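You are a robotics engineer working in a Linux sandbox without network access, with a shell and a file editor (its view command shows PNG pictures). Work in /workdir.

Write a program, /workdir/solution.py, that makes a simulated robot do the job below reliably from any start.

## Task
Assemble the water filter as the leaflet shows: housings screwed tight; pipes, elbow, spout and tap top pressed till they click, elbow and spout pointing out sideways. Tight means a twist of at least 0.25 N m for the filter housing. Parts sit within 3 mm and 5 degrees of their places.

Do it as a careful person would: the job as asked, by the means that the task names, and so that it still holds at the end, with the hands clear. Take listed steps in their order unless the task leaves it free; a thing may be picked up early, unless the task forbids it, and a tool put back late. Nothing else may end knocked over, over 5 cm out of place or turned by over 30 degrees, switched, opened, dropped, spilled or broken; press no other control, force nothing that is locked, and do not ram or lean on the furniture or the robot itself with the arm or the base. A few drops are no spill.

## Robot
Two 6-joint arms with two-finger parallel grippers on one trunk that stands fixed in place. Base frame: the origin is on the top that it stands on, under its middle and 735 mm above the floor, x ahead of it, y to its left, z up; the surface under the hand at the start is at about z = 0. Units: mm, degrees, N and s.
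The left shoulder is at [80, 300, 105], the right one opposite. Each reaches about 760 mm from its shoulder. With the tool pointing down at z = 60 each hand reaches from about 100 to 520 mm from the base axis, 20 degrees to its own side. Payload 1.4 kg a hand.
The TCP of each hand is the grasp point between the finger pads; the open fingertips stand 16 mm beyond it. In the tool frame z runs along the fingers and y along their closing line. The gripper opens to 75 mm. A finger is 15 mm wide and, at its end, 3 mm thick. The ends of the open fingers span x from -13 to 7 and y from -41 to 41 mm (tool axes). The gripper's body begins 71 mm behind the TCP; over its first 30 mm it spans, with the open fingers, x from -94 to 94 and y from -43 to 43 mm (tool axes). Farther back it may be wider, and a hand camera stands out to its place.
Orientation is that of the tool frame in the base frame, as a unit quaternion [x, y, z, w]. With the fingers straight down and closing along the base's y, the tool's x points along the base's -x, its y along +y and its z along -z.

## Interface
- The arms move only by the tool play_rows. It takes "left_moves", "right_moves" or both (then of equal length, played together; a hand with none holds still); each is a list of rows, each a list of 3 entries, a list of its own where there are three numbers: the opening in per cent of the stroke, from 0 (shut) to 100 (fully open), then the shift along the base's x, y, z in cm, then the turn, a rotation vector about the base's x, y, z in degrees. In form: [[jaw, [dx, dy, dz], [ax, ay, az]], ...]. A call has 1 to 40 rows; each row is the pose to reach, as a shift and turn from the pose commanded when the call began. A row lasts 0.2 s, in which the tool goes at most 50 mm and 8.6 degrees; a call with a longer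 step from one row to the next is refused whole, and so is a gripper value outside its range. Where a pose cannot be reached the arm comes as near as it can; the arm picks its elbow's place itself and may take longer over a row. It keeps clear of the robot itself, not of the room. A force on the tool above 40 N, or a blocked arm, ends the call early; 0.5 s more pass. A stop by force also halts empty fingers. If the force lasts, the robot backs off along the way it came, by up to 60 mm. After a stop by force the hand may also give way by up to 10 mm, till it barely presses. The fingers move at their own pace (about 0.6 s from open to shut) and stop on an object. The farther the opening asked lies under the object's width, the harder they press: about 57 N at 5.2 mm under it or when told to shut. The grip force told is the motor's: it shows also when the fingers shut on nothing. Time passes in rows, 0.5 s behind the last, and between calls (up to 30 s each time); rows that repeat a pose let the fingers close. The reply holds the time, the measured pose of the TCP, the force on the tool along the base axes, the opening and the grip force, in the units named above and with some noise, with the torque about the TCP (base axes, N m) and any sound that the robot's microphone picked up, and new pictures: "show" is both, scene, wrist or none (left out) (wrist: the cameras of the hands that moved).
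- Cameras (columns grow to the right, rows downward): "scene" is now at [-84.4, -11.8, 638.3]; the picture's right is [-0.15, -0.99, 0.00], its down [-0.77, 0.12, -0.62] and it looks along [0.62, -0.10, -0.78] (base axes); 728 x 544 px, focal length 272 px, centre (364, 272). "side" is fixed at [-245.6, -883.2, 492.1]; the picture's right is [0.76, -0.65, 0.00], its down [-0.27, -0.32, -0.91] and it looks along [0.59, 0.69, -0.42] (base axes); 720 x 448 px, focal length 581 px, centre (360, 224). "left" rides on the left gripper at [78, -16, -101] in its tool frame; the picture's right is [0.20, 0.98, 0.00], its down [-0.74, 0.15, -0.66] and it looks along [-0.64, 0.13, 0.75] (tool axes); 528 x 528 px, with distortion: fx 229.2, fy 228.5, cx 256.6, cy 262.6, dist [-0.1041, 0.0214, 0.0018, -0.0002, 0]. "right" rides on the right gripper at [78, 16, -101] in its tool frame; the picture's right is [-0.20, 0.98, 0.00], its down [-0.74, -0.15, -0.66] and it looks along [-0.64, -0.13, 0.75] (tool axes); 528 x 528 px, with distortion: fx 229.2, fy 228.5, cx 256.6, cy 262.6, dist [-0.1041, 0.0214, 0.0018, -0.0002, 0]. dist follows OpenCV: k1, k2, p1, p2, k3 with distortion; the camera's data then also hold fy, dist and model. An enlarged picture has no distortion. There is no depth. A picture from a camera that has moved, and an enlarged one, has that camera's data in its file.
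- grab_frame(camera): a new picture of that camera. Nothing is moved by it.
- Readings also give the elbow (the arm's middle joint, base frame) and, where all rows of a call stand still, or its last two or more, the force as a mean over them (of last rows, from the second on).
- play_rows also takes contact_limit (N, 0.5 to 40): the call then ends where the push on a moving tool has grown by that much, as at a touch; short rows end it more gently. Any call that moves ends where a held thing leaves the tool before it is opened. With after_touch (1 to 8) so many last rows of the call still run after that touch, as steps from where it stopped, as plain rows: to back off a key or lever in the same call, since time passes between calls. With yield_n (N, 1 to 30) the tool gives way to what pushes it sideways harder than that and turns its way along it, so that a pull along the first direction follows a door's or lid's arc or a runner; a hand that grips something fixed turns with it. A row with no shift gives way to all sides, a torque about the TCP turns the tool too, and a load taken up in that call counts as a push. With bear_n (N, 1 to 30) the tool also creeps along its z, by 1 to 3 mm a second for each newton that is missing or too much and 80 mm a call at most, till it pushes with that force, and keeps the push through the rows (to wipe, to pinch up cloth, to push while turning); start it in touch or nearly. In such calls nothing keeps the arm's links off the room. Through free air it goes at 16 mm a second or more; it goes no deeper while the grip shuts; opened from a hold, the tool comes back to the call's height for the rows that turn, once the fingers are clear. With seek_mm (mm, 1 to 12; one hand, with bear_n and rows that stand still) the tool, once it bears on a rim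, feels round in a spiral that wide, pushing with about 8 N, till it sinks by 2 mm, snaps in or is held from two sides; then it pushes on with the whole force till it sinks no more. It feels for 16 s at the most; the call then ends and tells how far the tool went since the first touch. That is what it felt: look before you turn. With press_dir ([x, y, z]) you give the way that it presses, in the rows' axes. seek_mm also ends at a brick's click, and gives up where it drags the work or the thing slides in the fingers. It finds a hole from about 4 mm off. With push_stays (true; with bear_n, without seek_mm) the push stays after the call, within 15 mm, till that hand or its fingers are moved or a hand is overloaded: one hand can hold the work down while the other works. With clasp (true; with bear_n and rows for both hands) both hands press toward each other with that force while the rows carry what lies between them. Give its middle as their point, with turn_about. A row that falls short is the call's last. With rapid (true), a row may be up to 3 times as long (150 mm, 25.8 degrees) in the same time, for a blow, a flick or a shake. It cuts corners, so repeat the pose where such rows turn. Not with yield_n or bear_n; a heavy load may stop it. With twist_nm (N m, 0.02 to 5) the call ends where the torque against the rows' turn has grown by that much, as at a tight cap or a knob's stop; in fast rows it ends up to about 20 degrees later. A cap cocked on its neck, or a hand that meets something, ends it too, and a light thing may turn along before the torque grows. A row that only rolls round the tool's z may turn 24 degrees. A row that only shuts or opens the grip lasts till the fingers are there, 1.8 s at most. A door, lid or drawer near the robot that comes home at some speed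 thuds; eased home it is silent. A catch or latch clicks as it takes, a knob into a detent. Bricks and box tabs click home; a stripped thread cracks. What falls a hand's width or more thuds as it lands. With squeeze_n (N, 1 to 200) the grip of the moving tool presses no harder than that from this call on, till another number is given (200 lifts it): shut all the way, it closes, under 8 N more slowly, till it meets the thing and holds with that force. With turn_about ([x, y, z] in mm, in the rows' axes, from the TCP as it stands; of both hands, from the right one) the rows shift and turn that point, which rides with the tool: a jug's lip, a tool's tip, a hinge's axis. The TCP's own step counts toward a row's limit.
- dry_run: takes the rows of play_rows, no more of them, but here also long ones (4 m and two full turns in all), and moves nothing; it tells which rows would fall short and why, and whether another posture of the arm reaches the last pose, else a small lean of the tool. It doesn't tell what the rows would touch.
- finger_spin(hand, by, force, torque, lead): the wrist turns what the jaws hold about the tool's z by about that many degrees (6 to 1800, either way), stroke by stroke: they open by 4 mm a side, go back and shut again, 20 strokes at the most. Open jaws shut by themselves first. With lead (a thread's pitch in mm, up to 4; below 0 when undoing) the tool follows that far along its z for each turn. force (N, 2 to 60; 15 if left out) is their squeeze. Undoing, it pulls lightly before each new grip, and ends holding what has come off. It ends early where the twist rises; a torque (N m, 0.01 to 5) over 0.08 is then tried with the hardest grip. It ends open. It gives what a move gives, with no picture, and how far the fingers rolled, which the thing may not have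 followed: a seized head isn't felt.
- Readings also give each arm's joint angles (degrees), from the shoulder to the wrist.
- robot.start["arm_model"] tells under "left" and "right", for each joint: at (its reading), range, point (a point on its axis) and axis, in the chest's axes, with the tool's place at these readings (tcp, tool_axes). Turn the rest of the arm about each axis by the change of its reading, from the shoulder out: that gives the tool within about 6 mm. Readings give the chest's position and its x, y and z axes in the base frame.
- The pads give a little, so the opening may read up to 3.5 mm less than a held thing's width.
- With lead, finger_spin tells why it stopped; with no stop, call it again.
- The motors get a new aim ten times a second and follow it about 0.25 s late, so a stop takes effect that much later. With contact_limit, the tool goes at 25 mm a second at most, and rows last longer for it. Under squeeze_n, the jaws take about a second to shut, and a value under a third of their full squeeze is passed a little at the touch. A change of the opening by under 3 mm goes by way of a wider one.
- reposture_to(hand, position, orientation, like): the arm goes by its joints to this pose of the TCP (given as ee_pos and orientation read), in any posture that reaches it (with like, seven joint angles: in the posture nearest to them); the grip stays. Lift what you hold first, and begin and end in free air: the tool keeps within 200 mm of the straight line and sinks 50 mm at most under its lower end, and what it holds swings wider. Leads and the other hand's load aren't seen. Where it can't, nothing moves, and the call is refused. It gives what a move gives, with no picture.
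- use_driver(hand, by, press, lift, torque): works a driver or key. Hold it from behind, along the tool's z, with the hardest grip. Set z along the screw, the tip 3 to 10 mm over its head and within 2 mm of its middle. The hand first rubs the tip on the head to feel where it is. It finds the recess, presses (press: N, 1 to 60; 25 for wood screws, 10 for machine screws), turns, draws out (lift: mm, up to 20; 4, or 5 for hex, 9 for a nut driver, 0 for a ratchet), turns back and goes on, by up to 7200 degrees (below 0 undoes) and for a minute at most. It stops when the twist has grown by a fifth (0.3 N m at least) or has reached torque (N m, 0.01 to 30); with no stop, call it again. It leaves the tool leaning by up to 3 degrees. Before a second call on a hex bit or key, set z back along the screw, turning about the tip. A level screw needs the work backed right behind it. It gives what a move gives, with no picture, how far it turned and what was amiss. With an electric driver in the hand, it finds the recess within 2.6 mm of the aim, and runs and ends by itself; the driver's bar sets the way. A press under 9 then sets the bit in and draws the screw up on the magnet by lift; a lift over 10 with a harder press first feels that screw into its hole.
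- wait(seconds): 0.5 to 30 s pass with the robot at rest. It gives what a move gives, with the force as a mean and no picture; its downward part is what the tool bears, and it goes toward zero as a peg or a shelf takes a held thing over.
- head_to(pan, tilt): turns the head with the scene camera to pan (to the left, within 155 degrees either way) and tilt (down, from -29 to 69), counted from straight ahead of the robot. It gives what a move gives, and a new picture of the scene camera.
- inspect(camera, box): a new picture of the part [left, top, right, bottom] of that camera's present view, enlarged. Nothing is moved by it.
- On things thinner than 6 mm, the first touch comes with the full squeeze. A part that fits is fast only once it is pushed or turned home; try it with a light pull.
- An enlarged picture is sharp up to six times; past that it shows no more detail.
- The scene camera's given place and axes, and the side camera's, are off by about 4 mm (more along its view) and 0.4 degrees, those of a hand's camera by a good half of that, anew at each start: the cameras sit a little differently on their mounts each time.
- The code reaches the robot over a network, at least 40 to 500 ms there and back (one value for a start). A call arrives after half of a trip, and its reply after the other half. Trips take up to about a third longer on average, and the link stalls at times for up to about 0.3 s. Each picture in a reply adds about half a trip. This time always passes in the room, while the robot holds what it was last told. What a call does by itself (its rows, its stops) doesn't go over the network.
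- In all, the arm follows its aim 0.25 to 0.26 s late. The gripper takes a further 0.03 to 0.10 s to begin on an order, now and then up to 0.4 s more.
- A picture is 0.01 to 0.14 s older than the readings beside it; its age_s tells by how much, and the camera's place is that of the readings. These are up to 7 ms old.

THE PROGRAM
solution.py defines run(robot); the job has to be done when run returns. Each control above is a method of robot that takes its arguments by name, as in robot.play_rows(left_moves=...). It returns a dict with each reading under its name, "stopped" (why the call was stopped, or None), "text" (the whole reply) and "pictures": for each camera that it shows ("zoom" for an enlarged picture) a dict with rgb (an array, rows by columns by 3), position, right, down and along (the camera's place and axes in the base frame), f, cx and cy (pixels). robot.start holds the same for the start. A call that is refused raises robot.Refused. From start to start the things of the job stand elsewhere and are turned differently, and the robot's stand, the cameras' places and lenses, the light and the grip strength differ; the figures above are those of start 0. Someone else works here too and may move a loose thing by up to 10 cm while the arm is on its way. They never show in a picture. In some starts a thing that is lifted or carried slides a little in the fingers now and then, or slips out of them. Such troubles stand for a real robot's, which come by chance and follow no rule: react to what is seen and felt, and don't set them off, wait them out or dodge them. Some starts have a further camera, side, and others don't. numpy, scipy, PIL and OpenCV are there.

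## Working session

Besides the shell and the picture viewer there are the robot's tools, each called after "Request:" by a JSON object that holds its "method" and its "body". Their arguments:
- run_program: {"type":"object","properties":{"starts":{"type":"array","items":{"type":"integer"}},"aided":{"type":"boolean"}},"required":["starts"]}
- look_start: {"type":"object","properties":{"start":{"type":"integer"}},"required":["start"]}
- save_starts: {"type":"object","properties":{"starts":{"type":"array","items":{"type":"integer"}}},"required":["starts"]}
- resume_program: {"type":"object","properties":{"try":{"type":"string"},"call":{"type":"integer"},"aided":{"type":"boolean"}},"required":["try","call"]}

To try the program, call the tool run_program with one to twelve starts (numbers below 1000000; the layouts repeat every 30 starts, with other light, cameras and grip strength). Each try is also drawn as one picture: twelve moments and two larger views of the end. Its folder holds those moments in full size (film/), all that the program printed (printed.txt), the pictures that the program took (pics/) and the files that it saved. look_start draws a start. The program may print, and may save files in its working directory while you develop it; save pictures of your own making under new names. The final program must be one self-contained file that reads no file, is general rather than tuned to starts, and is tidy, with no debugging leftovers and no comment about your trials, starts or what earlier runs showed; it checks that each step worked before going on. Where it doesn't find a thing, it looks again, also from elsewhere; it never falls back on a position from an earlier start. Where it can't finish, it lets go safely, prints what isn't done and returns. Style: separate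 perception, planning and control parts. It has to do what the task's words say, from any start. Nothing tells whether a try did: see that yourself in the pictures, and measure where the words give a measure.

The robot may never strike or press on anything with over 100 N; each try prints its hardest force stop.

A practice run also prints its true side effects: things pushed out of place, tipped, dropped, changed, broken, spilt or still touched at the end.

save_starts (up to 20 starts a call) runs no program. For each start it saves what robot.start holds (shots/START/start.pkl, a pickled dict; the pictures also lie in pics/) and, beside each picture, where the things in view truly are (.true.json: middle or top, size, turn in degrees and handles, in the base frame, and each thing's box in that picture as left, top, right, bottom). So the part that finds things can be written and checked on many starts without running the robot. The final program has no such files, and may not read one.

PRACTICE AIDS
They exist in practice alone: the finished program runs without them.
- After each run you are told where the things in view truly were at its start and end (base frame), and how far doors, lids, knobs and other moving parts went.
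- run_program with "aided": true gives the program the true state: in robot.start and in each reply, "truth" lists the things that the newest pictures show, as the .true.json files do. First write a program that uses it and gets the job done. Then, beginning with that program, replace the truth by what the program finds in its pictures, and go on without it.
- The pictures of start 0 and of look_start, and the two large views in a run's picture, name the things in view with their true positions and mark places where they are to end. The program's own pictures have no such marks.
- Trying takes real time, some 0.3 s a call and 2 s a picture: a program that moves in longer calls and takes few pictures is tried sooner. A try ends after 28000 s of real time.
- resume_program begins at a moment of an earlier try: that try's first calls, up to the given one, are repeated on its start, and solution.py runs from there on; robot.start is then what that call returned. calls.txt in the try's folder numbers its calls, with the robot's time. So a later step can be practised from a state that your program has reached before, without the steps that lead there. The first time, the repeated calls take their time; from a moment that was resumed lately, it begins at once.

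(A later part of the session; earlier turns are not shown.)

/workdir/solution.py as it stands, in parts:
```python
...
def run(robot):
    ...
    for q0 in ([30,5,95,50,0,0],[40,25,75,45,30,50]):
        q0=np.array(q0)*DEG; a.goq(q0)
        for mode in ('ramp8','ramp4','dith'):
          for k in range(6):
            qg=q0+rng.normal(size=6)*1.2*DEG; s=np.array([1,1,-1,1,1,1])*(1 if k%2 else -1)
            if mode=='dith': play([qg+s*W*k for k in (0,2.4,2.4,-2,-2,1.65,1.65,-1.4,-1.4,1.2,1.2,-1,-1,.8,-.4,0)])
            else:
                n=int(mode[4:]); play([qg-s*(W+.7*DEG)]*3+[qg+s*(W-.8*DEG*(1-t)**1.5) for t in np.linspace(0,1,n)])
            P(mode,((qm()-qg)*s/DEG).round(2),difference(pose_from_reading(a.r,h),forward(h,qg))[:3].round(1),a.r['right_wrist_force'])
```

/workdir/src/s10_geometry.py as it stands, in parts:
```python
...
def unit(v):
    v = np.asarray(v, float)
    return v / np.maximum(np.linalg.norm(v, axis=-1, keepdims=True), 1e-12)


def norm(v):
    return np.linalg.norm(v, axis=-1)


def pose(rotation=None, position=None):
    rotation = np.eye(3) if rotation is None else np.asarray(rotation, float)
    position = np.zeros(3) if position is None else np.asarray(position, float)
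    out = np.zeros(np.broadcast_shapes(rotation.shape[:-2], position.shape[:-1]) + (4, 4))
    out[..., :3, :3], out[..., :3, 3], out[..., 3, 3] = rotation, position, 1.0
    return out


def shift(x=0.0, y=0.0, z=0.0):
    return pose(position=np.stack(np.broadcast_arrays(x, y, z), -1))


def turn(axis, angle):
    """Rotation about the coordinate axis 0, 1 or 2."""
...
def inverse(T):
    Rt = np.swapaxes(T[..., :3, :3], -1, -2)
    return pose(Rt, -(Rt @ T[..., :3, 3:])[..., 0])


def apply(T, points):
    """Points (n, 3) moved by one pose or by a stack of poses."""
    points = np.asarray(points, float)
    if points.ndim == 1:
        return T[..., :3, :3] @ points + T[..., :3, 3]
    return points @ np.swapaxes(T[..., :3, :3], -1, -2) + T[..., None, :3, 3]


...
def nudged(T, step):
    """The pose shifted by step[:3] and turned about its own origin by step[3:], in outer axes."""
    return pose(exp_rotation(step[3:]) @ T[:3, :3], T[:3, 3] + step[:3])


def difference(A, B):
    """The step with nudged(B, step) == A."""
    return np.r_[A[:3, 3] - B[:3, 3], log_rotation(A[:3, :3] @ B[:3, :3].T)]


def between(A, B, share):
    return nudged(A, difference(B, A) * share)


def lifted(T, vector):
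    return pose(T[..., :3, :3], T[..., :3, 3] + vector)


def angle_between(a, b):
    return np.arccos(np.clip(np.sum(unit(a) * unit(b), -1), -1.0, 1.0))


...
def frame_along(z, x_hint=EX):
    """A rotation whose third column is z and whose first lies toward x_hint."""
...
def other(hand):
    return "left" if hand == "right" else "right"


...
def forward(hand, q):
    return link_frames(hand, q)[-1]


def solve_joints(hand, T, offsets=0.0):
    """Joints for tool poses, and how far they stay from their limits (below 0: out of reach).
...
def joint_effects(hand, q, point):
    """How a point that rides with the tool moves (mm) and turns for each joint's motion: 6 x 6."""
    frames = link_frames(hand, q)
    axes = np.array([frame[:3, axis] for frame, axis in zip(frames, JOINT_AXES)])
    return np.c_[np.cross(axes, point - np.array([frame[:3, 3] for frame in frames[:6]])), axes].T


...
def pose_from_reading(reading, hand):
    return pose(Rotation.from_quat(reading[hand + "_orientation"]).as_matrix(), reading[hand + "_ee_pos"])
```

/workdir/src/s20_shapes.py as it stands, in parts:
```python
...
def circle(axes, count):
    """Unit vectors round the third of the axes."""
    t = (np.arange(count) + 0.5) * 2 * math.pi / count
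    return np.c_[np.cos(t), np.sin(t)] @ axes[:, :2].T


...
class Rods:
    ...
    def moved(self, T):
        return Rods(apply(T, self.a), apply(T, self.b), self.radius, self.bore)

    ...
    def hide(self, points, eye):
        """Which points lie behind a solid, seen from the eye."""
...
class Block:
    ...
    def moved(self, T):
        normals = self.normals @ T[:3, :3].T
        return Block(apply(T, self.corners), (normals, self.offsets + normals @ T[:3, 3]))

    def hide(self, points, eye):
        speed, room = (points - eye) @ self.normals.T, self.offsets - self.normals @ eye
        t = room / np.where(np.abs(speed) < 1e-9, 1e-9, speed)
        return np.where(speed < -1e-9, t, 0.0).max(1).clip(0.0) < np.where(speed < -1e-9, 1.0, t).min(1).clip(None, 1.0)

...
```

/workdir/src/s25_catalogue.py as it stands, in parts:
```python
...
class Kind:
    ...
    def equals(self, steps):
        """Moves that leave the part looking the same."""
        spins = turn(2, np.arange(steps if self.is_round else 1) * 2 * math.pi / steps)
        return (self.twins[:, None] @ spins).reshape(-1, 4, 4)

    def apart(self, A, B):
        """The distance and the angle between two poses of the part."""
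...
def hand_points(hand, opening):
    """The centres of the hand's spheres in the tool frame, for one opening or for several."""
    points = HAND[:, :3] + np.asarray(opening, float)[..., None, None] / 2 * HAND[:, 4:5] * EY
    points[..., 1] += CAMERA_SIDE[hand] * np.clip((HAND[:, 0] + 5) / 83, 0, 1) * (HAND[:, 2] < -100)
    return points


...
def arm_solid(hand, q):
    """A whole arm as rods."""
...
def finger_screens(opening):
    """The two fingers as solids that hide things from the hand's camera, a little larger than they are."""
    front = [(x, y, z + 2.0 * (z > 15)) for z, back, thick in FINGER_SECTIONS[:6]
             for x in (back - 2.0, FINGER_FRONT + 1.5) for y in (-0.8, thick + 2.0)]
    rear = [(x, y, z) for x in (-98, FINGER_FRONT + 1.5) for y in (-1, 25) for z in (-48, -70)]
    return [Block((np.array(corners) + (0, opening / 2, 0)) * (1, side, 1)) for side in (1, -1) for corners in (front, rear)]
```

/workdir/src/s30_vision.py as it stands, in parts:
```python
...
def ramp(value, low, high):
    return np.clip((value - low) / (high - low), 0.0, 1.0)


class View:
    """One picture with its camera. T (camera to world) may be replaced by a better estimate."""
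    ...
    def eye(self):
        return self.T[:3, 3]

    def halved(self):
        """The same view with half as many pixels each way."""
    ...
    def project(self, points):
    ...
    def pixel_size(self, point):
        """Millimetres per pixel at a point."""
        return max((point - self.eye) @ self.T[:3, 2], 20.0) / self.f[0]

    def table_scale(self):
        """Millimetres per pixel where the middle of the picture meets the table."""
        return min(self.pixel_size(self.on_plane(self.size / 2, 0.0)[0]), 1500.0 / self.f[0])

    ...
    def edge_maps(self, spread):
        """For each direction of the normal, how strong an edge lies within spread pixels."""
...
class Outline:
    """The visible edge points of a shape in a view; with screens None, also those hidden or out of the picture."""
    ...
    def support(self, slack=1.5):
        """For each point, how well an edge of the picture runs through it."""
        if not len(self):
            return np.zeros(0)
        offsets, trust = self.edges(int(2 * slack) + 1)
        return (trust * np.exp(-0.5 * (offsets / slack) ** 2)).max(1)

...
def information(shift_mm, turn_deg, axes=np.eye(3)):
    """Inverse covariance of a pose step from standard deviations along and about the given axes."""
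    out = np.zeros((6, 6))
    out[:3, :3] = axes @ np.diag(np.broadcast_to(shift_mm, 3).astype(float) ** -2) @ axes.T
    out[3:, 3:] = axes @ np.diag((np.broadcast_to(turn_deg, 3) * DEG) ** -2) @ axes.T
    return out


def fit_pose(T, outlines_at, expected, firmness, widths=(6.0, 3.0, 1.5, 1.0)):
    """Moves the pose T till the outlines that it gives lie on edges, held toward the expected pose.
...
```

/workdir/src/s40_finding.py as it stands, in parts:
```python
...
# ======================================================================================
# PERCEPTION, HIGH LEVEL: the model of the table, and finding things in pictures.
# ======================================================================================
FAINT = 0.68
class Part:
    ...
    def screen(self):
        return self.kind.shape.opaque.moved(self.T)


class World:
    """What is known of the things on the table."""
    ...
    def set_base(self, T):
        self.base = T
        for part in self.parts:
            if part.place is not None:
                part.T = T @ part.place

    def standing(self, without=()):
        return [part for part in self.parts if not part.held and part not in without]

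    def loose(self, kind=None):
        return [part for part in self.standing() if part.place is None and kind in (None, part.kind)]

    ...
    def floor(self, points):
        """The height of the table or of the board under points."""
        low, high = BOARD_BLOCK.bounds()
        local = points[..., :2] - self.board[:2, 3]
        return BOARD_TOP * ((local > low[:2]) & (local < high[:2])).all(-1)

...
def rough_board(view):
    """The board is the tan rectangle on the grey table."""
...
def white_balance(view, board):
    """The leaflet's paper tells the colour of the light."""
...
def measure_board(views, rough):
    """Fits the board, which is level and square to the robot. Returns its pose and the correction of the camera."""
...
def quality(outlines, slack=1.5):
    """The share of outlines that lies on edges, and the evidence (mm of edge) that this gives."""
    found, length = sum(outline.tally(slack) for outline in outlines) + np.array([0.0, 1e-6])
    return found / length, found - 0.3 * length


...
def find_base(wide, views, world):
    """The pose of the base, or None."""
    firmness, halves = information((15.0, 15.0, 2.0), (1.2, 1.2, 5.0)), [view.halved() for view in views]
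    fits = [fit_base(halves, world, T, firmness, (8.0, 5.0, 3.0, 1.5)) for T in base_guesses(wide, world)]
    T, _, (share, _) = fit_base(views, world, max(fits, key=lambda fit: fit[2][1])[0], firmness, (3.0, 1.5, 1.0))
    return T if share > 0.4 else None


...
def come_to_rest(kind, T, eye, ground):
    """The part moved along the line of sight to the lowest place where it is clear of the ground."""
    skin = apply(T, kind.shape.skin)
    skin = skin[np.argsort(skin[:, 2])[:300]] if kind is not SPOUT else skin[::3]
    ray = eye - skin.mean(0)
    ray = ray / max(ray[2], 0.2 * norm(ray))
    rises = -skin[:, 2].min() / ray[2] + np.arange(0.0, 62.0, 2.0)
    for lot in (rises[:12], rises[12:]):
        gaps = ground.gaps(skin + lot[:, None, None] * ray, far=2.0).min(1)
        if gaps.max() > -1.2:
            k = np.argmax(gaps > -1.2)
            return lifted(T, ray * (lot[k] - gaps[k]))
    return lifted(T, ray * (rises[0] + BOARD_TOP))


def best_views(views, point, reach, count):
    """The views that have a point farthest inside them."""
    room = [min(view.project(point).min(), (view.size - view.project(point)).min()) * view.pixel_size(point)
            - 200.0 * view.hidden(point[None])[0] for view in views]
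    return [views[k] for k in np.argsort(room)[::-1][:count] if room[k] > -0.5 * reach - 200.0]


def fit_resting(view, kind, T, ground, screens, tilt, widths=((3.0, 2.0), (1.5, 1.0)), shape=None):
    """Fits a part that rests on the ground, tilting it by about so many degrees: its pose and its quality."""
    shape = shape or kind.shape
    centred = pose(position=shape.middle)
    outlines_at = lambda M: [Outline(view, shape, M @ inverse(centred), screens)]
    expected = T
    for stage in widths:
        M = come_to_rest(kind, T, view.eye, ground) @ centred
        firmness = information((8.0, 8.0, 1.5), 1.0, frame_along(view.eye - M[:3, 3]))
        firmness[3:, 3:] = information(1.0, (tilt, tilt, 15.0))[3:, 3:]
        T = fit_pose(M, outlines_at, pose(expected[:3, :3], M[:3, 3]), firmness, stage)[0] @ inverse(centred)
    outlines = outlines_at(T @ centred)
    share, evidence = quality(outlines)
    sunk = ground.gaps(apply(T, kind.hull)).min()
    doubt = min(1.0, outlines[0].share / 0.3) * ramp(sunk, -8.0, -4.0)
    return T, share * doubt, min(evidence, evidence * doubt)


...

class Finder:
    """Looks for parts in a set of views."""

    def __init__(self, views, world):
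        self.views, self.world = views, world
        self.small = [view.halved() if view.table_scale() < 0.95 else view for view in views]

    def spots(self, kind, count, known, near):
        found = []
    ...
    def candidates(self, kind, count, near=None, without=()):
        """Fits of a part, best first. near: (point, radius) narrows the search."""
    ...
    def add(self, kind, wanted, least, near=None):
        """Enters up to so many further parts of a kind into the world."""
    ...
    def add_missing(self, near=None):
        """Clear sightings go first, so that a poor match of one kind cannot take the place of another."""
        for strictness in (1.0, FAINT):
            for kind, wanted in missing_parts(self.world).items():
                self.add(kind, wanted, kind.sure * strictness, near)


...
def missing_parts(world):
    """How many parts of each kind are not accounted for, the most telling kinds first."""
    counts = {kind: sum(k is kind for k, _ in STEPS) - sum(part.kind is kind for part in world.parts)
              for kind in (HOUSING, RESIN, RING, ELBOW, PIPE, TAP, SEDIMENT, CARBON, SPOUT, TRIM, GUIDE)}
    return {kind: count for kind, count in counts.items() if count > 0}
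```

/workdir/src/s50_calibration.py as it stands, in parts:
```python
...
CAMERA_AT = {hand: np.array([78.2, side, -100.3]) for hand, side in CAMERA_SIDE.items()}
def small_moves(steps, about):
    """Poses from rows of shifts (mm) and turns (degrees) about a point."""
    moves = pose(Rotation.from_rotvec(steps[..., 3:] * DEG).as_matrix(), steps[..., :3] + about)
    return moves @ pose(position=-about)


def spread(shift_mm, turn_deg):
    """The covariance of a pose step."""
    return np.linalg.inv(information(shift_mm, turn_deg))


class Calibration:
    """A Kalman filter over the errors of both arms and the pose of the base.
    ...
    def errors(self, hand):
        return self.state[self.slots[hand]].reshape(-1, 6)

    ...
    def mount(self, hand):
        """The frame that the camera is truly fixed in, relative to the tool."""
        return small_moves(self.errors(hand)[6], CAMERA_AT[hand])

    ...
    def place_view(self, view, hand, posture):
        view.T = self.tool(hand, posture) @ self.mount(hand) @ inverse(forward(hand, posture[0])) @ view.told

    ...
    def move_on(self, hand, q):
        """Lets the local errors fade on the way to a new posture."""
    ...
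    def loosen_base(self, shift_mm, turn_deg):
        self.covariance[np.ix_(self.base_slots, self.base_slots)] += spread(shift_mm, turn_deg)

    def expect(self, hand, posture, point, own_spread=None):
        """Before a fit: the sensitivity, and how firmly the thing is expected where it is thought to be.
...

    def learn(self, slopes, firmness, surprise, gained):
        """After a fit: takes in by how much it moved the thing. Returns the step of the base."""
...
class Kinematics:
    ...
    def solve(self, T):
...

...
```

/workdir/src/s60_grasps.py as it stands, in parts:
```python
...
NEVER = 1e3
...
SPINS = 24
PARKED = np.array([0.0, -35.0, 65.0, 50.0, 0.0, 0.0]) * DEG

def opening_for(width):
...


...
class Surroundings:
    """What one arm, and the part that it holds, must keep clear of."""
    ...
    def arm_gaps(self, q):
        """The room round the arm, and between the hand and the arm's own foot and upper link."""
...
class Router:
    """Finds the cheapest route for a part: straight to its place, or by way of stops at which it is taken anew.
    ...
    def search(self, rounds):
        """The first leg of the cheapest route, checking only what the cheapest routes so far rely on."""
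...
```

```bash
cd /workdir && sed -i 's/PARKED = np.array(\[0.0, -35.0, 65.0, 50.0, 0.0, 0.0\])/PARKED = np.array([0.0, -28.0, 68.0, 50.0, 0.0, 0.0])/' src/s60_grasps.py && cat > src/s65_paths.py <<'EOF'
from s60_grasps import *  #DEV

# ======================================================================================
# PLANNING, PATHS: moves through free air, and postures from which the hand's camera sees well.
# ======================================================================================

CRUISING_HEIGHT = 150.0


class Pathfinder:
    """Paths for one arm. load: points (tool frame) of what it carries."""

    def __init__(self, around, opening, load, random):
        self.around, self.arm, self.random = around, around.arm, random
        self.points = np.r_[hand_points(around.hand, opening), load]
        self.radii = np.r_[HAND[:, 3] + HAND[:, 5], np.ones(len(load))]

    def room(self, q):
        """For postures: the room round the arm, the hand and its load, and the height of their lowest point."""
        tools = self.arm.tool(q)
        points = apply(tools, self.points)
        gaps = np.minimum(self.around.all.gaps(points, self.radii).min(-1), self.around.arm_gaps(q))
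        solved, margin = self.arm.solve(tools)
        steady = (margin > -1.5 * DEG) & (np.abs(solved - q).max(-1) < 1e-3)
        return np.where(steady, gaps, -NEVER), (points[..., 2] - self.radii).min(-1)

    def edge_cost(self, a, b, least):
        """Seconds for a straight move of the joints, more where it passes close to things or sweeps low."""
        if not np.abs(a - b).max():
            return 0.0
        rough = apply(self.arm.tool(np.linspace(a, b, 5)), self.points[::9])
        length = norm(np.diff(rough, axis=0)).sum(0).max()
        q = np.linspace(a, b, 3 + int(length / 14))
        gaps, lowest = self.room(q)
        if gaps.min() < least:
            return NEVER
        sweep = norm(np.diff(self.arm.tool(q)[:, :2, 3], axis=0))
        low = ramp(lowest[1:], CRUISING_HEIGHT, CRUISING_HEIGHT - 60.0) @ sweep
        return 0.4 + max(length / 230.0, np.abs(a - b).max() / 0.7) + low / 90.0 + length / 12.0 * np.mean(ramp(gaps, 22.0, 0.0) ** 2)

    def path(self, start, goal):
        """Joint waypoints after the start, or None. Both ends may first be raised by the shoulder."""
        least = min(2.0, self.room(np.array([start, goal]))[0].min() - 1.0)
        direct = self.edge_cost(start, goal, least)
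        if direct < 1.0 + max(np.abs(start - goal).max() / 0.6, norm(difference(*self.arm.tool(np.array([start, goal])))[:3]) / 180):
            return [goal]
        raises = np.array([(0, 0), (-6, 0), (-14, 0), (-24, 0), (-16, 10), (-34, 14)]) @ np.eye(6)[1:3] * DEG
        ups, downs = ([(self.edge_cost(end, end + r, least), end + r) for r in raises] for end in (start, goal))
        ups, downs = ([entry for entry in side if entry[0] < NEVER] for side in (ups, downs))
        best = (direct, [goal])
        for (up, a), (down, b) in sorted(itertools.product(ups, downs), key=lambda pair: pair[0][0] + pair[1][0]):
            if up + down + np.abs(a - b).max() / 0.7 < best[0]:
                best = min(best, (up + self.edge_cost(a, b, least) + down, [a, b, goal]), key=lambda entry: entry[0])
        for _ in range(60 if best[0] >= NEVER and ups and downs else 0):
            (up, a), (down, b) = (side[self.random.integers(len(side))] for side in (ups, downs))
            via = (a + b + PARKED * self.random.uniform(0, 1)) / 2 + self.random.normal(size=6) * 0.3
            via = via.clip(JOINT_LOW + 0.1, JOINT_HIGH - 0.1)
            cost = up + down + self.edge_cost(a, via, least)
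            if cost < best[0]:
                best = min(best, (cost + self.edge_cost(via, b, least), [a, via, b, goal]), key=lambda entry: entry[0])
        return best[1] if best[0] < NEVER else None

    def viewpoints(self, point, distances, screens, lowest=35.0):
        """Free postures from which the camera has a point in plain view, and the camera's places."""
        count, random, hand = 2500, self.random, self.around.hand
        height, heading = np.arcsin(random.uniform(math.sin(lowest * DEG), 1.0, count)), random.uniform(0, 2 * math.pi, count)
        away = np.c_[np.cos(height) * np.cos(heading), np.cos(height) * np.sin(heading), np.sin(height)]
        eyes = point + away * random.uniform(*distances, (count, 1))
        sight = frame_along(unit((-0.3, -0.004 * CAMERA_SIDE[hand], 1.0)))
        facing = turn(2, heading) @ turn(1, -math.pi / 2 - height) @ turn(2, random.uniform(0, 2 * math.pi, count))
        tools = pose(facing[:, :3, :3] @ sight.T, eyes) @ pose(position=-CAMERA_AT[hand])
        q, margin = self.arm.solve(tools)
        some = np.nonzero(margin > 7 * DEG)[0][:150]
        some = some[self.room(q[some])[0] > 20.0]
        some = [k for k in some if not any(screen.hide(point[None], eyes[k])[0] for screen in screens)]
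        return q[some], eyes[some]
EOF
cat > src/s70_arm.py <<'EOF'
from s65_paths import *  #DEV
from devlog import log, show  #DEV

# ======================================================================================
# CONTROL, ONE ARM: rows for the robot, with the joints' friction and sag allowed for.
# ======================================================================================

JOINT_STIFFNESS = np.array([80.0, 80.0, 80.0, 10.0, 10.0, 10.0])
FRICTION_BAND = np.array([0.35, 0.62, 0.75, 0.5, 0.5, 0.42]) * DEG


class Trouble(Exception):
    """A step did not go as planned."""


def row_load(a, b):
    """The share of a row's longest step that lies between two tool poses."""
    step = difference(a, b)
    return max(norm(step[:3]) / 47.0, norm(step[3:]) / (8.1 * DEG))


class Arm:
    """q is what the joints read, aim what their motors were last told; both follow the robot's replies."""

    def __init__(self, robot, hand, calibration):
        self.robot, self.hand, self.calibration = robot, hand, calibration
        self.opening, self.heard = FULL_OPENING, ""
        self.note(robot.start)
        self.aim, self.signs = self.q, np.ones(6)
        # For each joint, the aim leads the reading by sag + sign * band; both are learnt on the way.
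        self.play_model = np.c_[np.zeros(6), FRICTION_BAND]
        self.play_spread = np.tile(np.diag([0.3 * DEG, 0.15 * DEG]) ** 2, (6, 1, 1))
        self.learnt_at = self.q

    def note(self, reply):
        self.q = solve_joints(self.hand, pose_from_reading(reply, self.hand))[0]
        self.width = reply[self.hand + "_width"]
        self.reply = reply

    @property
    def posture(self):
        return self.q, (self.aim - self.q) / DEG

    @property
    def tool(self):
        return self.calibration.tool(self.hand, self.posture)

    @property
    def camera_frame(self):
        return self.tool @ self.calibration.mount(self.hand)

    def kinematics(self):
        return self.calibration.kinematics(self.hand)

    def lead(self, signs):
        return self.play_model[:, 0] + signs * self.play_model[:, 1]

    def joints_for(self, tool, signs=0.0):
        return self.calibration.joints_for(self.hand, tool, self.lead(signs) / DEG)

    def synchronise(self, q=None):
        """Makes the commanded pose known again by commanding it outright."""
        q = self.q if q is None else q
        T = forward(self.hand, q)
        self.note(self.robot.reposture_to(hand=self.hand, position=T[:3, 3].tolist(),
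                                          orientation=Rotation.from_matrix(T[:3, :3]).as_quat().tolist()))
        self.aim = q

    def play(self, aims, opening=None, **options):
        """Plays joint aims as rows, with further rows put in where a step is too long."""
        self.opening = self.opening if opening is None else float(np.clip(opening, 0.0, FULL_OPENING))
        rows = [self.aim]
        for aim in aims:
            count = math.ceil(row_load(forward(self.hand, rows[-1]), forward(self.hand, aim)) * 1.02) or 1
            rows += list(np.linspace(rows[-1], aim, count + 1)[1:])
        for first in range(1, len(rows), 40):
            origin, batch = forward(self.hand, self.aim), rows[first:first + 40]
            steps = [difference(T, origin) for T in forward(self.hand, np.array(batch))]
            moves = [[100.0 * self.opening / FULL_OPENING, (s[:3] / 10).tolist(), (s[3:] / DEG).tolist()] for s in steps]
            reply = self.robot.play_rows(**{self.hand + "_moves": moves}, **options)
            self.note(reply)
            self.aim = batch[-1]
            extra = [l for l in reply["text"].split("\n") if not l.startswith(("left", "right", "chest", "head", "time"))]  #DEV
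            if extra: log("   text", extra)  #DEV
            if reply["stopped"]:
                self.synchronise()
                raise Trouble(f"the {self.hand} arm was stopped: {reply['stopped']}")

    def travel(self, waypoints, opening=None):
        """Straight moves of the joints through free air, eased at every corner."""
        corners = [self.aim] + [q for q, before in zip(waypoints, [self.q] + list(waypoints)) if np.abs(q - before).max() > 1e-4]
        if len(corners) < 2:
            return
        last = corners[-1] - (corners[-2] if len(corners) > 2 else self.q)
        self.signs = np.where(np.abs(last) > 0.3 * DEG, np.sign(last), self.signs)
        corners[-1] = corners[-1] + self.lead(self.signs * ramp(np.abs(last), 0.1 * DEG, 0.5 * DEG))
        aims = []
        for a, b in zip(corners, corners[1:]):
            poses = forward(self.hand, np.linspace(a, b, 13))
            loads = np.cumsum([0.0] + [max(row_load(*pair), np.abs(b - a).max() / (144 * DEG), 1e-6) for pair in zip(poses, poses[1:])])
            count = math.ceil(loads[-1] + 1.3)
            speeds = np.minimum(1.0, np.minimum(0.5 + 0.5 * np.arange(count), 0.25 + 0.45 * np.arange(count)[::-1]))
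            shares = np.interp(np.cumsum(speeds) / speeds.sum() * loads[-1], loads, np.linspace(0.0, 1.0, 13))
            aims += list(a + shares[:, None] * (b - a))
        self.play(aims, opening)

    def slide(self, goal, speed=60.0, opening=None):
        """Moves the tool on a straight line to a true pose."""
        start = self.tool
        count = max(2, math.ceil(row_load(start, goal) * 235.0 / speed))
        line = np.array([self.joints_for(between(start, goal, share)) for share in np.arange(count + 1) / count])
        travel = line[-1] - line[0]
        moving = np.abs(travel) > 0.25 * DEG
        self.signs = np.where(moving, np.sign(travel), self.signs)
        line = line[1:] + self.joints_for(goal, self.signs) - line[-1]
        self.play(line + np.where(moving, self.lead(self.signs), self.aim - self.q), opening)

    def glide(self, goal, run_up, opening=None):
        """Comes exactly to a true pose from the one that lies off it by the vector run_up. Every joint ends by
        moving one way, against its friction, whose lead is known. Returns what is left of the error."""
        travel = self.joints_for(goal) - self.joints_for(lifted(goal, run_up))
        signs = np.where(np.abs(travel) > 0.15 * DEG, np.sign(travel), self.signs)
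        end = self.joints_for(goal, signs)
        spare = signs * np.maximum(0.45 * DEG - signs * travel, 0.0)
        start = end - travel - spare
        behind = signs * (start - self.q) > -0.1 * DEG
        aims = [start + self.lead(np.where(behind, signs, -signs))] * (1 if behind.all() else 3)
        left = np.linspace(1.0, 0.0, 6 + int(norm(run_up) / 9))[1:, None]
        line = np.array([self.joints_for(lifted(goal, run_up * share ** 1.6), signs) for share in left[:, 0]])
        self.play(aims + list(line - spare * left ** 2.5 + self.lead(signs)), opening)
        self.signs = signs
        miss = difference(self.tool, goal)
        log("   glide", miss[:3], miss[3:] / DEG, "dq", (self.q - end) * signs / DEG)  #DEV
        if np.abs(self.q - end).max() < 1.0 * DEG:
            self.learn_play()
        return miss

    def learn_play(self):
        self.play_spread[:, 0, 0] += (0.04 * DEG) ** 2 + (0.4 * DEG * min(norm(self.q - self.learnt_at), 1.0)) ** 2
        causes = np.c_[np.ones(6), self.signs]
        pull = np.einsum("jab,jb->ja", self.play_spread, causes)
        gain = pull / (np.sum(pull * causes, 1) + (0.06 * DEG) ** 2)[:, None]
        self.play_model += gain * (self.aim - self.q - self.lead(self.signs))[:, None]
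        self.play_spread -= gain[:, :, None] * pull[:, None]
        self.learnt_at = self.q

    def load(self, point=None):
        """The force (N) and torque (N m) that the motors' springs put on the work, friction included."""
        point = self.tool[:3, 3] if point is None else point
        effects = joint_effects(self.hand, self.q, point) * np.array([1e-3] * 3 + [1.0] * 3)[:, None]
        return np.linalg.solve(effects.T, JOINT_STIFFNESS * (self.aim - self.q - self.lead(0.0)))

    def strain(self, force, point, torque=np.zeros(3)):
        """The lead of the aims that makes the motors push with a force at a point."""
        effects = joint_effects(self.hand, self.q, point)
        return (effects[:3].T @ force * 1e-3 + effects[3:].T @ torque) / JOINT_STIFFNESS

    def relax(self):
        """Takes the push off the work."""
        calm = self.q + self.lead(0.0)
        self.play([(self.aim + calm) / 2, calm])

    def grip(self, opening, **options):
        self.play([self.aim] * 2, opening, **options)
EOF
cat > src/devlog.py <<'EOF'
import numpy as np, cv2, time, os, pickle
from PIL import Image
_F=[None,0,None]
def fmt(a):
    if isinstance(a,np.ndarray): return '['+' '.join(f'{v:.2f}' if abs(v)<10 else f'{v:.1f}' for v in a.ravel())+']'
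    if isinstance(a,(float,np.floating)): return f'{a:.2f}'
    return str(a)
def log(*a):
    if _F[0] is None: _F[0]=open('log.txt','w')
    print(*[fmt(x) for x in a],file=_F[0],flush=True)
def show(name,view,outlines):
    _F[1]+=1
    im=view.rgb.copy()
    for o in outlines:
        k=view.f[0]/o.view.f[0]
        for p,v in zip(o.pixels,o.support()):
            cv2.circle(im,tuple(np.round(((p+.5)*k-.5)*8).astype(int).tolist()),7,(0,255,0) if v>.4 else (255,0,255),-1,cv2.LINE_AA,3)
    cv2.putText(im,f'{_F[1]} {name}',(3,16),0,.55,(255,255,0),2)
    os.makedirs('dbg',exist_ok=True); Image.fromarray(im).save(f'dbg/{_F[1]:03d}.jpg',quality=88); log('   pic',_F[1],name)
    return _F[1]
EOF
cat > src/s80_eyes.py <<'EOF'
from s70_arm import *  #DEV

# ======================================================================================
# PERCEPTION AT WORK: takes the pictures and keeps the world and the calibration up to date.
# ======================================================================================


def coarsened(view, scale):
    """The view halved until a pixel on the table is about so many millimetres wide."""
    while view.table_scale() < scale:
        view = view.halved()
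    return view


def nudged_onto_edges(view, shape, T, screens, span):
    """A pose shifted across the line of sight, by up to span millimetres, to where its outline fits best."""
    middle = apply(T, shape.middle)
    while view.pixel_size(middle) < span / 22:
        view = view.halved()
    size = view.pixel_size(middle)
    steps = np.arange(-int(span / size) - 1, int(span / size) + 2)
    shifts = np.array(list(itertools.product(steps, steps)))
    scores = Outline(view, shape, T, screens).search(shifts, view.edge_maps(2)) - 0.05 * (norm(shifts) * size / span) ** 2
    turning = view.T[:3, :3] @ np.cross(EZ, np.r_[shifts[scores.argmax()] / view.f, 0.0])
    return small_moves(np.r_[0, 0, 0, turning / DEG], view.eye) @ T


class Eyes:
    def __init__(self, robot, arms, calibration):
        self.robot, self.arms, self.calibration = robot, arms, calibration
        self.world, self.white, self.head, self.correction = None, np.ones(3), None, np.eye(4)
        self.lenses = {hand: View(robot.start["pictures"][hand]) for hand in HANDS}
        self.lens_mounts = {hand: inverse(pose_from_reading(robot.start, hand)) @ self.lenses[hand].told for hand in HANDS}

    def arm_screens(self, hands=HANDS):
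        return [arm_solid(hand, self.arms[hand].q) for hand in hands]

    def scene_view(self, picture):
        view = View(picture, self.white)
        view.T, view.screens = self.correction @ view.told, self.arm_screens()
        return view

    def scene_zoom(self, corners):
        pixels = self.head.project(corners)
        low, high = pixels.min(0).clip(0, self.head.size - 40), pixels.max(0).clip(40, self.head.size)
        return self.scene_view(self.robot.inspect(camera="scene", box=[int(v) for v in (*low, *high)])["pictures"]["zoom"])

    def scene_tiles(self, board):
        """Enlarged views that cover the table."""
        tile = np.array(list(itertools.product((-150, 150), (-185, 185), (0, 50))))
        return [self.scene_zoom(tile + (board[0, 3] + x, board[1, 3] + y, 0)) for y in (470, 157, -157, -470) for x in (-125, 130)]

    def first_survey(self):
        """Turns the head to the board for good, and measures the board; returns views of the table."""
        board = rough_board(View(self.robot.head_to(pan=0.0, tilt=52.0)["pictures"]["scene"]))
        picture = self.robot.head_to(pan=math.degrees(math.atan2(board[1, 3], 640.0)), tilt=52.0)["pictures"]["scene"]
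        self.white = white_balance(View(picture), board)
        self.head = self.scene_view(picture)
        tiles = self.scene_tiles(board)
        board, self.correction = measure_board(tiles, board)
        for view in tiles + [self.head]:
            view.T = self.correction @ view.told
        self.world = World(board)
        return tiles

    def survey(self, tiles=None):
        """Looks the whole table over: finds the base, drops the parts that have gone, adds those that are missing."""
        world = self.world
        if tiles is None:
            self.head = self.scene_view(self.robot.grab_frame(camera="scene")["pictures"]["scene"])
            tiles = self.scene_tiles(world.board)
        if world.base is None or quality([Outline(v, BASE, world.base, world.screens(base=False)) for v in tiles], 3.0)[0] < 0.4:
            base = find_base(self.head, tiles, world)
            if base is None:
                raise Trouble("the base is not to be seen")
            world.set_base(base)
            self.calibration.loosen_base(2.0, 0.4)
        for part in world.loose():
            views = best_views(tiles, part.middle, part.kind.shape.reach, 1)
            screens = world.screens([part])
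            if views and Outline(views[0], part.kind.shape, part.T, screens).share > 0.5:
                T = nudged_onto_edges(views[0], part.kind.shape, part.T, screens, 4.0)
                if quality([Outline(views[0], part.kind.shape, T, screens)], 2.0)[0] < FAINT * part.kind.sure:
                    world.parts.remove(part)
        Finder(tiles, world).add_missing()
        for v in tiles: show("survey", v, [Outline(v, p.kind.shape, p.T, world.screens([p]), 6) for p in world.standing()])  #DEV
        log("survey", [(p.kind.name[:4], p.middle.round().astype(int).tolist(), round(getattr(p, "share", 0), 2)) for p in world.loose()], "missing", [k.name for k in missing_parts(world)])  #DEV

    def wrist_view(self, arm, point=None, radius=0.0):
        """A picture from the hand: all of it, or enlarged round a point."""
        hand, lens = arm.hand, self.lenses[arm.hand]
        if point is None:
            reply = self.robot.grab_frame(camera=hand)
        else:
            lens.T = arm.camera_frame @ self.lens_mounts[hand]
            half = np.clip(radius / lens.pixel_size(point), 70.0, lens.size.min() / 2 - 1)
            centre = lens.project(point).clip(half, lens.size - half)
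            reply = self.robot.inspect(camera=hand, box=[int(v) for v in (*(centre - half), *(centre + half))])
        if hand + "_ee_pos" in reply:
            arm.note(reply)
        view = View(reply["pictures"][hand if point is None else "zoom"], self.white)
        self.calibration.move_on(hand, arm.q)
        self.place(view, arm)
        return view

    def place(self, view, arm):
        self.calibration.place_view(view, arm.hand, arm.posture)
        tool = arm.tool
        view.screens = [finger.moved(tool) for finger in finger_screens(round(arm.width))] + self.arm_screens([other(arm.hand)])

    def sight(self, arm, view, shape, T, screens, own_spread=None, start=None, least=0.35):
        """Fits a thing that is expected at T, and learns from it. Returns its pose, or None if it does not fit."""
        centred = pose(position=shape.middle)
        expected = T @ centred
        slopes, firmness = self.calibration.expect(arm.hand, arm.posture, expected[:3, 3], own_spread)
        doubt = math.sqrt(np.linalg.eigvalsh(np.linalg.inv(firmness)[:3, :3]).max())
        if start is None:
            start = nudged_onto_edges(view, shape, T, screens, np.clip(3.0 * doubt, 5.0, 45.0))
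        outlines_at = lambda M: [Outline(view, shape, M @ inverse(centred), screens)]
        widths = (8.0, 5.0, 3.0, 2.0, 1.3, 1.0) if doubt > 4.0 else (4.0, 2.5, 1.5, 1.0)
        seen, gained = fit_pose(start @ centred, outlines_at, expected, firmness, widths)
        share, surprise = quality(outlines_at(seen))[0], difference(seen, expected)
        show(f"sight {share:.2f} chi {surprise @ firmness @ surprise:.0f}", view, outlines_at(seen))  #DEV
        log("   sight", share, "chi", surprise @ firmness @ surprise, surprise[:3], surprise[3:] / DEG)  #DEV
        if share < least or surprise @ firmness @ surprise > 60.0:
            return None
        before = view.T
        base_step = self.calibration.learn(slopes, firmness, surprise, gained)
        self.world.set_base(nudged(self.world.base @ pose(position=BASE.middle), base_step) @ pose(position=-BASE.middle))
        self.place(view, arm)
        return view.T @ inverse(before) @ seen @ inverse(centred)

    def sight_base(self, arm, view, more_screens=()):
        screens = self.world.screens(base=False) + list(more_screens)
        return self.sight(arm, view, BASE, self.world.base, screens) is not None

    def sight_part(self, arm, part):
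        """Looks at a loose part from close by. Returns whether it is there; its pose is then known to the hand."""
        kind, world = part.kind, self.world
        view = self.wrist_view(arm, part.middle, 1.15 * kind.shape.reach + 24.0)
        fits = Finder([coarsened(view, 0.42)], world).candidates(kind, 2, (part.middle, 22.0), [part])
        if not fits:
            show("not there", view, [Outline(view, kind.shape, part.T, world.screens([part]))])  #DEV
            return False
        T = min((fits[0][0] @ same for same in kind.equals(SPINS * 3)), key=lambda C: norm(difference(C, part.T)[3:]))
        lowest = apply(T, kind.corners)[apply(T, kind.corners)[:, 2].argmin()]
        sunk = 0.7 if abs(lowest[2] - world.floor(lowest)) < 1.0 else 2.5
        T = self.sight(arm, view, kind.shape, T, world.screens([part]), spread((8.0, 8.0, sunk), 5.0), T, FAINT * kind.sure * 0.8)
        if T is not None:
            log("   part moved", T[:3, :3] @ kind.shape.middle + T[:3, 3] - part.middle, kind.apart(T, part.T)[1] / DEG)  #DEV
            part.T, part.doubtful = T, False
        return T is not None

    def sight_held(self, arm, view, part, grip, looseness):
        """Fits the part in the fingers. grip: its pose in the camera's frame as last known. Returns the new one."""
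        shape, frame = part.kind.shape, arm.camera_frame
        pivot = inverse(grip) @ shift(z=8.0)
        expected, firmness = frame @ grip @ pivot, information(*looseness, frame[:3, :3])
        outlines_at = lambda M: [Outline(view, shape, M @ inverse(pivot))]
        starts = [frame @ grip, nudged_onto_edges(view, shape, frame @ grip, (), 3.0 * max(looseness[0]))]
        fits = [fit_pose(T @ pivot, outlines_at, expected, firmness, (6.0, 4.0, 2.5, 1.5, 1.0))[0] for T in starts]
        seen = max(fits, key=lambda M: quality(outlines_at(M))[0])
        share = quality(outlines_at(seen))[0]
        show(f"held {share:.2f}", view, outlines_at(seen))  #DEV
        d = difference(inverse(frame) @ seen, inverse(frame) @ expected); log("   held", share, d[:3], d[3:] / DEG)  #DEV
        return (inverse(frame) @ seen @ inverse(pivot), share)
EOF
python3 - <<'EOF'
s=open('/workdir/src/s80_eyes.py').read()
i=s.index('def coarsened'); j=s.index('def nudged_onto_edges'); f=s[i:j]; s=s[:i]+s[j:]
open('/workdir/src/s80_eyes.py','w').write(s)
s=open('/workdir/src/s40_finding.py').read()
s=s.replace("class Finder:",f+"class Finder:").replace("[view.halved() if view.table_scale() < 0.95 else view for view in views]","[coarsened(view, 0.9) for view in views]")
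open('/workdir/src/s40_finding.py','w').write(s)
EOF
cat > src/s90_job.py <<'EOF'
from s80_eyes import *  #DEV

# ======================================================================================
# CONTROL, THE JOB: the skills, and the leaflet's steps one after the other.
# ======================================================================================

FRESH_GRIP = ((2.0, 1.5, 2.0), (2.5, 4.0, 2.5))
KNOWN_GRIP = ((0.6, 0.3, 0.6), (0.7, 1.5, 0.7))


class Job:
    def __init__(self, robot):
        self.robot, self.calibration, self.random = robot, Calibration(), np.random.default_rng(0)
        self.arms = {hand: Arm(robot, hand, self.calibration) for hand in HANDS}
        self.eyes = Eyes(robot, self.arms, self.calibration)
        self.world, self.held, self.grip, self.calibrated = None, None, None, set()

    # ---- moving about ----

    def pathfinder(self, arm, opening=None):
        load = np.zeros((0, 3)) if self.held is None else apply(self.grip_in_tool(arm), self.held.kind.hull)
        opening = arm.width if opening is None else max(opening, arm.width)
        return Pathfinder(Surroundings(self.world, self.arms, arm.hand), opening, load, self.random)

    def go(self, arm, q, opening=None):
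        """Moves an arm through free air, with the other one out of the way."""
        idle = self.arms[other(arm.hand)]
        if np.abs(idle.q - PARKED).max() > 4 * DEG and q is not PARKED:
            self.go(idle, PARKED)
        path = self.pathfinder(arm, opening).path(arm.q, q)
        if path is None:
            raise Trouble(f"there is no free way for the {arm.hand} arm")
        arm.travel(path, opening)

    def begin(self):
        for arm in self.arms.values():
            raised = arm.q.copy()
            raised[1] = -15 * DEG
            arm.travel([raised, PARKED])
            arm.synchronise(PARKED)
        tiles = self.eyes.first_survey()
        self.world = self.eyes.world
        self.eyes.survey(tiles)

    def calibrate(self, arm):
        """Looks at the base from the postures that teach the most about this arm."""
        calibration, world, hand = self.calibration, self.world, arm.hand
        self.calibrated.add(hand)
        for distances in [(270, 360)] * 2 + [(220, 330)] * 4:
            aim = apply(world.base, np.array([self.random.uniform(-60, 60), 0.0, 20.0]))
            postures = self.pathfinder(arm).viewpoints(aim, distances, world.screens(base=False), 40.0)[0][:30]
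            worth = [-np.linalg.slogdet(calibration.expect(hand, (q, np.zeros(6)), aim)[1])[1] - 1.5 * np.abs(q - arm.q).max()
                     for q in postures]
            if worth:
                self.go(arm, postures[np.argmax(worth)])
                self.eyes.sight_base(arm, self.eyes.wrist_view(arm))
        log("calibrated", hand, calibration.errors(hand)[0], calibration.errors(hand)[5], calibration.errors(hand)[6], np.sqrt(np.diag(calibration.covariance)[calibration.slots[hand][36:39]]))  #DEV

    # ---- taking and leaving ----

    def grip_in_tool(self, arm):
        return self.calibration.mount(arm.hand) @ self.grip

    def held_pose(self, arm):
        return arm.camera_frame @ self.grip

    def tool_for(self, arm, T):
        """The tool's pose that brings the held part to T."""
        return T @ inverse(self.grip_in_tool(arm))

    def take(self, part, leg, place):
        """Looks at the part from close by, and picks it up. Returns the leg as it was finally taken."""
        for _ in range(4):
            arm = self.arms[leg.hand]
            if leg.hand not in self.calibrated:
                self.calibrate(arm)
            stand_off = leg.source @ leg.T @ shift(z=-leg.back)
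            log("  leg", leg.hand, leg.cost, "final" if leg.final else "stop", "tilt", angle_between(stand_off[:3, 2], -EZ) / DEG, "to", angle_between((leg.target @ leg.T)[:3, 2], -EZ) / DEG, "w", leg.width, "t", arm.reply["time"])  #DEV
            self.go(arm, arm.joints_for(stand_off), float(opening_for(leg.width)))
            if not self.eyes.sight_part(arm, part):
                self.world.parts.remove(part)
                raise Trouble(f"the {part.kind.name} is not where it was")
            leg = Router(self.world, self.arms, part, place, favour=(arm.hand, arm.q)).best()
            if leg is None:
                raise Trouble(f"the {part.kind.name} cannot be brought to its place")
            if leg.hand == arm.hand and row_load(arm.tool, leg.source @ leg.T @ shift(z=-leg.back)) < 2.2:
                break
        arm, grasp = self.arms[leg.hand], leg.source @ leg.T
        stand_off, opening = grasp @ shift(z=-leg.back), float(opening_for(leg.width))
        if row_load(arm.tool, stand_off) > 0.3 or abs(opening - arm.opening) > 2.0:
            self.go(arm, arm.joints_for(stand_off), opening)
        miss = arm.glide(grasp, -leg.back * grasp[:3, 2])
        if norm(miss[:3]) > 1.6:
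            miss = arm.glide(grasp, -9.0 * grasp[:3, 2])
        if norm(miss[:3]) > 5.0:
            arm.slide(stand_off)
            raise Trouble(f"the fingers met something on the way to the {part.kind.name}")
        arm.grip(0.0)
        log("   gripped", arm.width, "expected", leg.width, "moved", difference(arm.tool, grasp)[:3])  #DEV
        if not -4.5 < arm.width - leg.width < 3.0:
            arm.grip(opening)
            arm.slide(stand_off)
            raise Trouble(f"the fingers did not close on the {part.kind.name}")
        grip = inverse(arm.tool) @ leg.source
        grip[1, 3] = inverse(leg.T)[1, 3]
        self.held, self.grip, part.held = part, inverse(self.calibration.mount(arm.hand)) @ grip, True
        arm.slide(lifted(arm.tool, leg.lift), 90.0)
        return leg

    def let_go(self, arm, leg):
        part = self.held
        arm.relax()
        part.T = self.held_pose(arm)
        arm.grip(float(opening_for(leg.width)))
        self.held, part.held = None, False
        arm.slide(arm.tool @ shift(z=-leg.back), 90.0)

    def put_down(self, arm, leg):
        part = self.held
        self.go(arm, arm.joints_for(self.tool_for(arm, lifted(leg.target, leg.rise))))
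        view = self.eyes.wrist_view(arm, apply(self.held_pose(arm), part.kind.shape.middle), part.kind.shape.reach + 15.0)
        self.grip = self.eyes.sight_held(arm, view, part, self.grip, FRESH_GRIP)[0]
        arm.glide(self.tool_for(arm, lifted(leg.target, -0.5 * EZ)), 0.7 * leg.rise)
        self.let_go(arm, leg)

    def seat(self, arm, leg):
        """Lowers the held part into its place on the base."""
        part, kind, world = self.held, self.held.kind, self.world
        place, looseness = inverse(world.base) @ leg.target, FRESH_GRIP
        at = lambda height: self.tool_for(arm, world.base @ place @ shift(z=height * place[2, 2]))
        mouth = np.zeros(3) if place[2, 2] > 0 else apply(kind.twins[-1], np.zeros(3))
        where = lambda: apply(inverse(world.base) @ self.held_pose(arm), mouth) - apply(place, mouth)
        self.go(arm, arm.joints_for(at(kind.hover)))
        for attempt in range(4):
            for look in range(2):
                view = self.eyes.wrist_view(arm, apply(self.held_pose(arm), (mouth + kind.shape.middle) / 2), 85.0)
                self.grip, share = self.eyes.sight_held(arm, view, part, self.grip, looseness)
                self.eyes.sight_base(arm, view, [kind.shape.opaque.moved(self.held_pose(arm))])
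                looseness = KNOWN_GRIP
                log("  at", where())  #DEV
                if look or attempt:
                    break
                if kind is HOUSING:
                    arm.glide(at(kind.hover - 3.0), 5.0 * EZ)
                    arm.slide(at(kind.entry + 14.0))
                arm.glide(at(kind.entry + 4.0), 7.0 * EZ)
            for peck in range(4):
                arm.glide(at(kind.entry + 2.5), 6.0 * EZ)
                log("  peck", where())  #DEV
                if norm(where()[:2]) < 0.5:
                    break
            arm.slide(at(kind.entry - 4.5), 12.0)
            log("  entered", where(), "of", kind.entry, arm.load()[:3])  #DEV
            if where()[2] < kind.entry - 2.5:
                arm.slide(at(-1.5), 20.0)
                log("  down", where(), arm.load()[:3])  #DEV
                if where()[2] < kind.drop:
                    return
            arm.slide(at(kind.entry + 8.0))
        raise Trouble(f"the {kind.name} does not go in")

    def fit(self, kind, place):
        for _ in range(8):
            try:
                if not self.world.loose(kind):
                    raise Trouble(f"no {kind.name} is to be seen")
                routes = [(Router(self.world, self.arms, p, self.world.base @ place).best(), p) for p in self.world.loose(kind)]
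                routes = [route for route in routes if route[0]]
                if not routes:
                    return False
                leg, part = min(routes, key=lambda route: route[0].cost)
                leg = self.take(part, leg, self.world.base @ place)
                arm = self.arms[leg.hand]
                if not leg.seated:
                    self.put_down(arm, leg)
                    continue
                self.seat(arm, leg)
                if leg.final and kind.finish == "click":
                    self.press(arm, leg)
                self.let_go(arm, leg)
                if leg.final:
                    part.place = inverse(self.world.base) @ leg.target
                    self.world.set_base(self.world.base)
                    view = self.eyes.wrist_view(arm, part.middle, 85.0)  #DEV
                    self.eyes.sight_base(arm, view)  #DEV
                    T, _ = fit_pose(part.T, lambda T: [Outline(view, kind.shape, T, self.world.screens([part]))], part.T, information(3.0, 3.0), (8, 5, 3, 1.5, 1))  #DEV
                    show("fitted", view, [Outline(view, kind.shape, T, self.world.screens([part]))]); log("  fitted", apply(inverse(self.world.base), apply(T, kind.shape.middle)) - apply(part.place, kind.shape.middle), kind.apart(T, part.T)[1] / DEG)  #DEV
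                    return True
            except Trouble as trouble:
                log(" TROUBLE", trouble)  #DEV
                if self.held is not None:
                    return None
                for arm in self.arms.values():
                    self.go(arm, PARKED)
                self.eyes.survey()
        return False

    def press(self, arm, leg):
        point, start = self.held_pose(arm)[:3, 3], arm.q
        for force in (8.0, 14.0, 20.0, 26.0, 32.0):
            arm.play(np.linspace(arm.aim, start + arm.lead(0.0) + arm.strain(-force * EZ, point), 4)[1:])
            log("  press", force, apply(inverse(self.world.base), self.held_pose(arm)[:3, 3]), arm.load(point)[:3], arm.reply[arm.hand + "_wrist_force"])  #DEV


def run(robot):
    job = Job(robot)
    job.begin()
    for kind, place in STEPS:
        log("STEP", kind.name, "t", job.arms["left"].reply["time"], job.arms["right"].reply["time"], "cpu", time.process_time())  #DEV
        if job.fit(kind, place) is None:
            break
EOF
cat > build.py <<'EOF'
"""python3 build.py dev|final : writes solution.py"""
import sys,glob,re
dev=sys.argv[1]=='dev'; out=[]
for f in sorted(glob.glob('/workdir/src/s[0-9]*.py')):
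    lines=open(f).read().split('\n')
    lines=[l for l in lines if not re.match(r'from s\d+_\w+ import \*',l)]
    if dev: lines=[("import sys; sys.path.insert(0,'/workdir/src'); "+l) if l.startswith('from devlog') else l for l in lines]
    else: lines=[l for l in lines if not l.rstrip().endswith('#DEV')]
    out.append('\n'.join(lines).strip('\n'))
text='\n\n\n'.join(out)+'\n'
if dev:
    text="import os\nfor _k in ('OMP','OPENBLAS'): os.environ[_k+'_NUM_THREADS']='1'\n"+text+"cv2.setNumThreads(1)\n"
    for extra in sys.argv[2:]: text+='\n'+open(extra).read()
compile(text,'solution.py','exec'); open('/workdir/solution.py','w').write(text); print(len(text.split('\n')),'lines')
EOF
cat > exp/t1.py <<'EOF'
STEPS_ALL=list(STEPS)
def run(robot):
    job = Job(robot); job.begin()
    for k in (0,3,6,9,12,15,17):
        kind,place=STEPS_ALL[k]
        log("STEP", kind.name, "t", job.arms["left"].reply["time"], job.arms["right"].reply["time"], "cpu", time.process_time())
        if job.fit(kind, place) is None: break
EOF
python3 build.py dev exp/t1.py
```

```text
2390 lines
```

Request:
{"method": "run_program", "body": {"starts": [9]}}

```text
start 9: the program ran to its end; ended at 266 s after 104 calls; force stops 0; side effects: wf guide2 is still touched; picture: runs/009_start9/film.png
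truly, at the start (base frame, mm): filter base middle [245.0, -9.0, 40.0], turned -18.0 degrees; red seal ring middle [270.0, -223.0, 23.0], turned -90.0 degrees; white sediment cartridge middle [229.0, 145.0, 62.0], turned 65.0 degrees; grey top guide middle [532.0, 401.0, 24.0], turned 75.0 degrees; red seal ring middle [270.0, -308.0, 23.0], turned -90.0 degrees; black carbon cartridge middle [245.0, 481.0, 50.0], turned 107.0 degrees; grey top guide middle [475.0, 411.0, 24.0], turned -161.0 degrees; red seal ring middle [270.0, -393.0, 23.0], turned -90.0 degrees; orange resin cartridge middle [151.0, 376.0, 18.0], turned 91.0 degrees; grey top guide middle [232.0, 266.0, 24.0], turned -90.0 degrees; chrome trim ring middle [232.0, -461.0, 13.0], turned -73.0 degrees; filter housing middle [529.0, 279.0, 72.0], turned -91.0 degrees; filter housing middle [393.0, 482.0, 60.0], turned -17.0 degrees; filter housing middle [513.0, 167.0, 72.0], turned 179.0 degrees; blue link pipe middle [389.0, -328.0, 30.0], turned -74.0 degrees; blue link pipe middle [419.0, -496.0, 18.0], turned -28.0 degrees
truly, at the end (base frame, mm): filter base middle [245.0, -9.0, 40.0], turned -18.0 degrees; red seal ring middle [270.0, -223.0, 23.0], turned -90.0 degrees; white sediment cartridge middle [147.0, 51.0, 92.0], turned 75.0 degrees; grey top guide middle [532.0, 401.0, 24.0], turned 75.0 degrees; red seal ring middle [149.0, 49.0, 45.0], turned 43.0 degrees; black carbon cartridge middle [245.0, 481.0, 50.0], turned 107.0 degrees; grey top guide middle [475.0, 411.0, 24.0], turned -161.0 degrees; red seal ring middle [270.0, -393.0, 23.0], turned -90.0 degrees; orange resin cartridge middle [151.0, 376.0, 18.0], turned 91.0 degrees; grey top guide middle [143.0, 48.0, 166.0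], turned -107.0 degrees; chrome trim ring middle [232.0, -462.0, 13.0], turned -73.0 degrees; filter housing middle [529.0, 279.0, 72.0], turned -91.0 degrees; filter housing middle [393.0, 482.0, 60.0], turned -17.0 degrees; filter housing middle [513.0, 167.0, 72.0], turned 179.0 degrees; blue link pipe middle [389.0, -328.0, 30.0], turned -74.0 degrees; blue link pipe middle [419.0, -496.0, 18.0], turned -28.0 degrees
```

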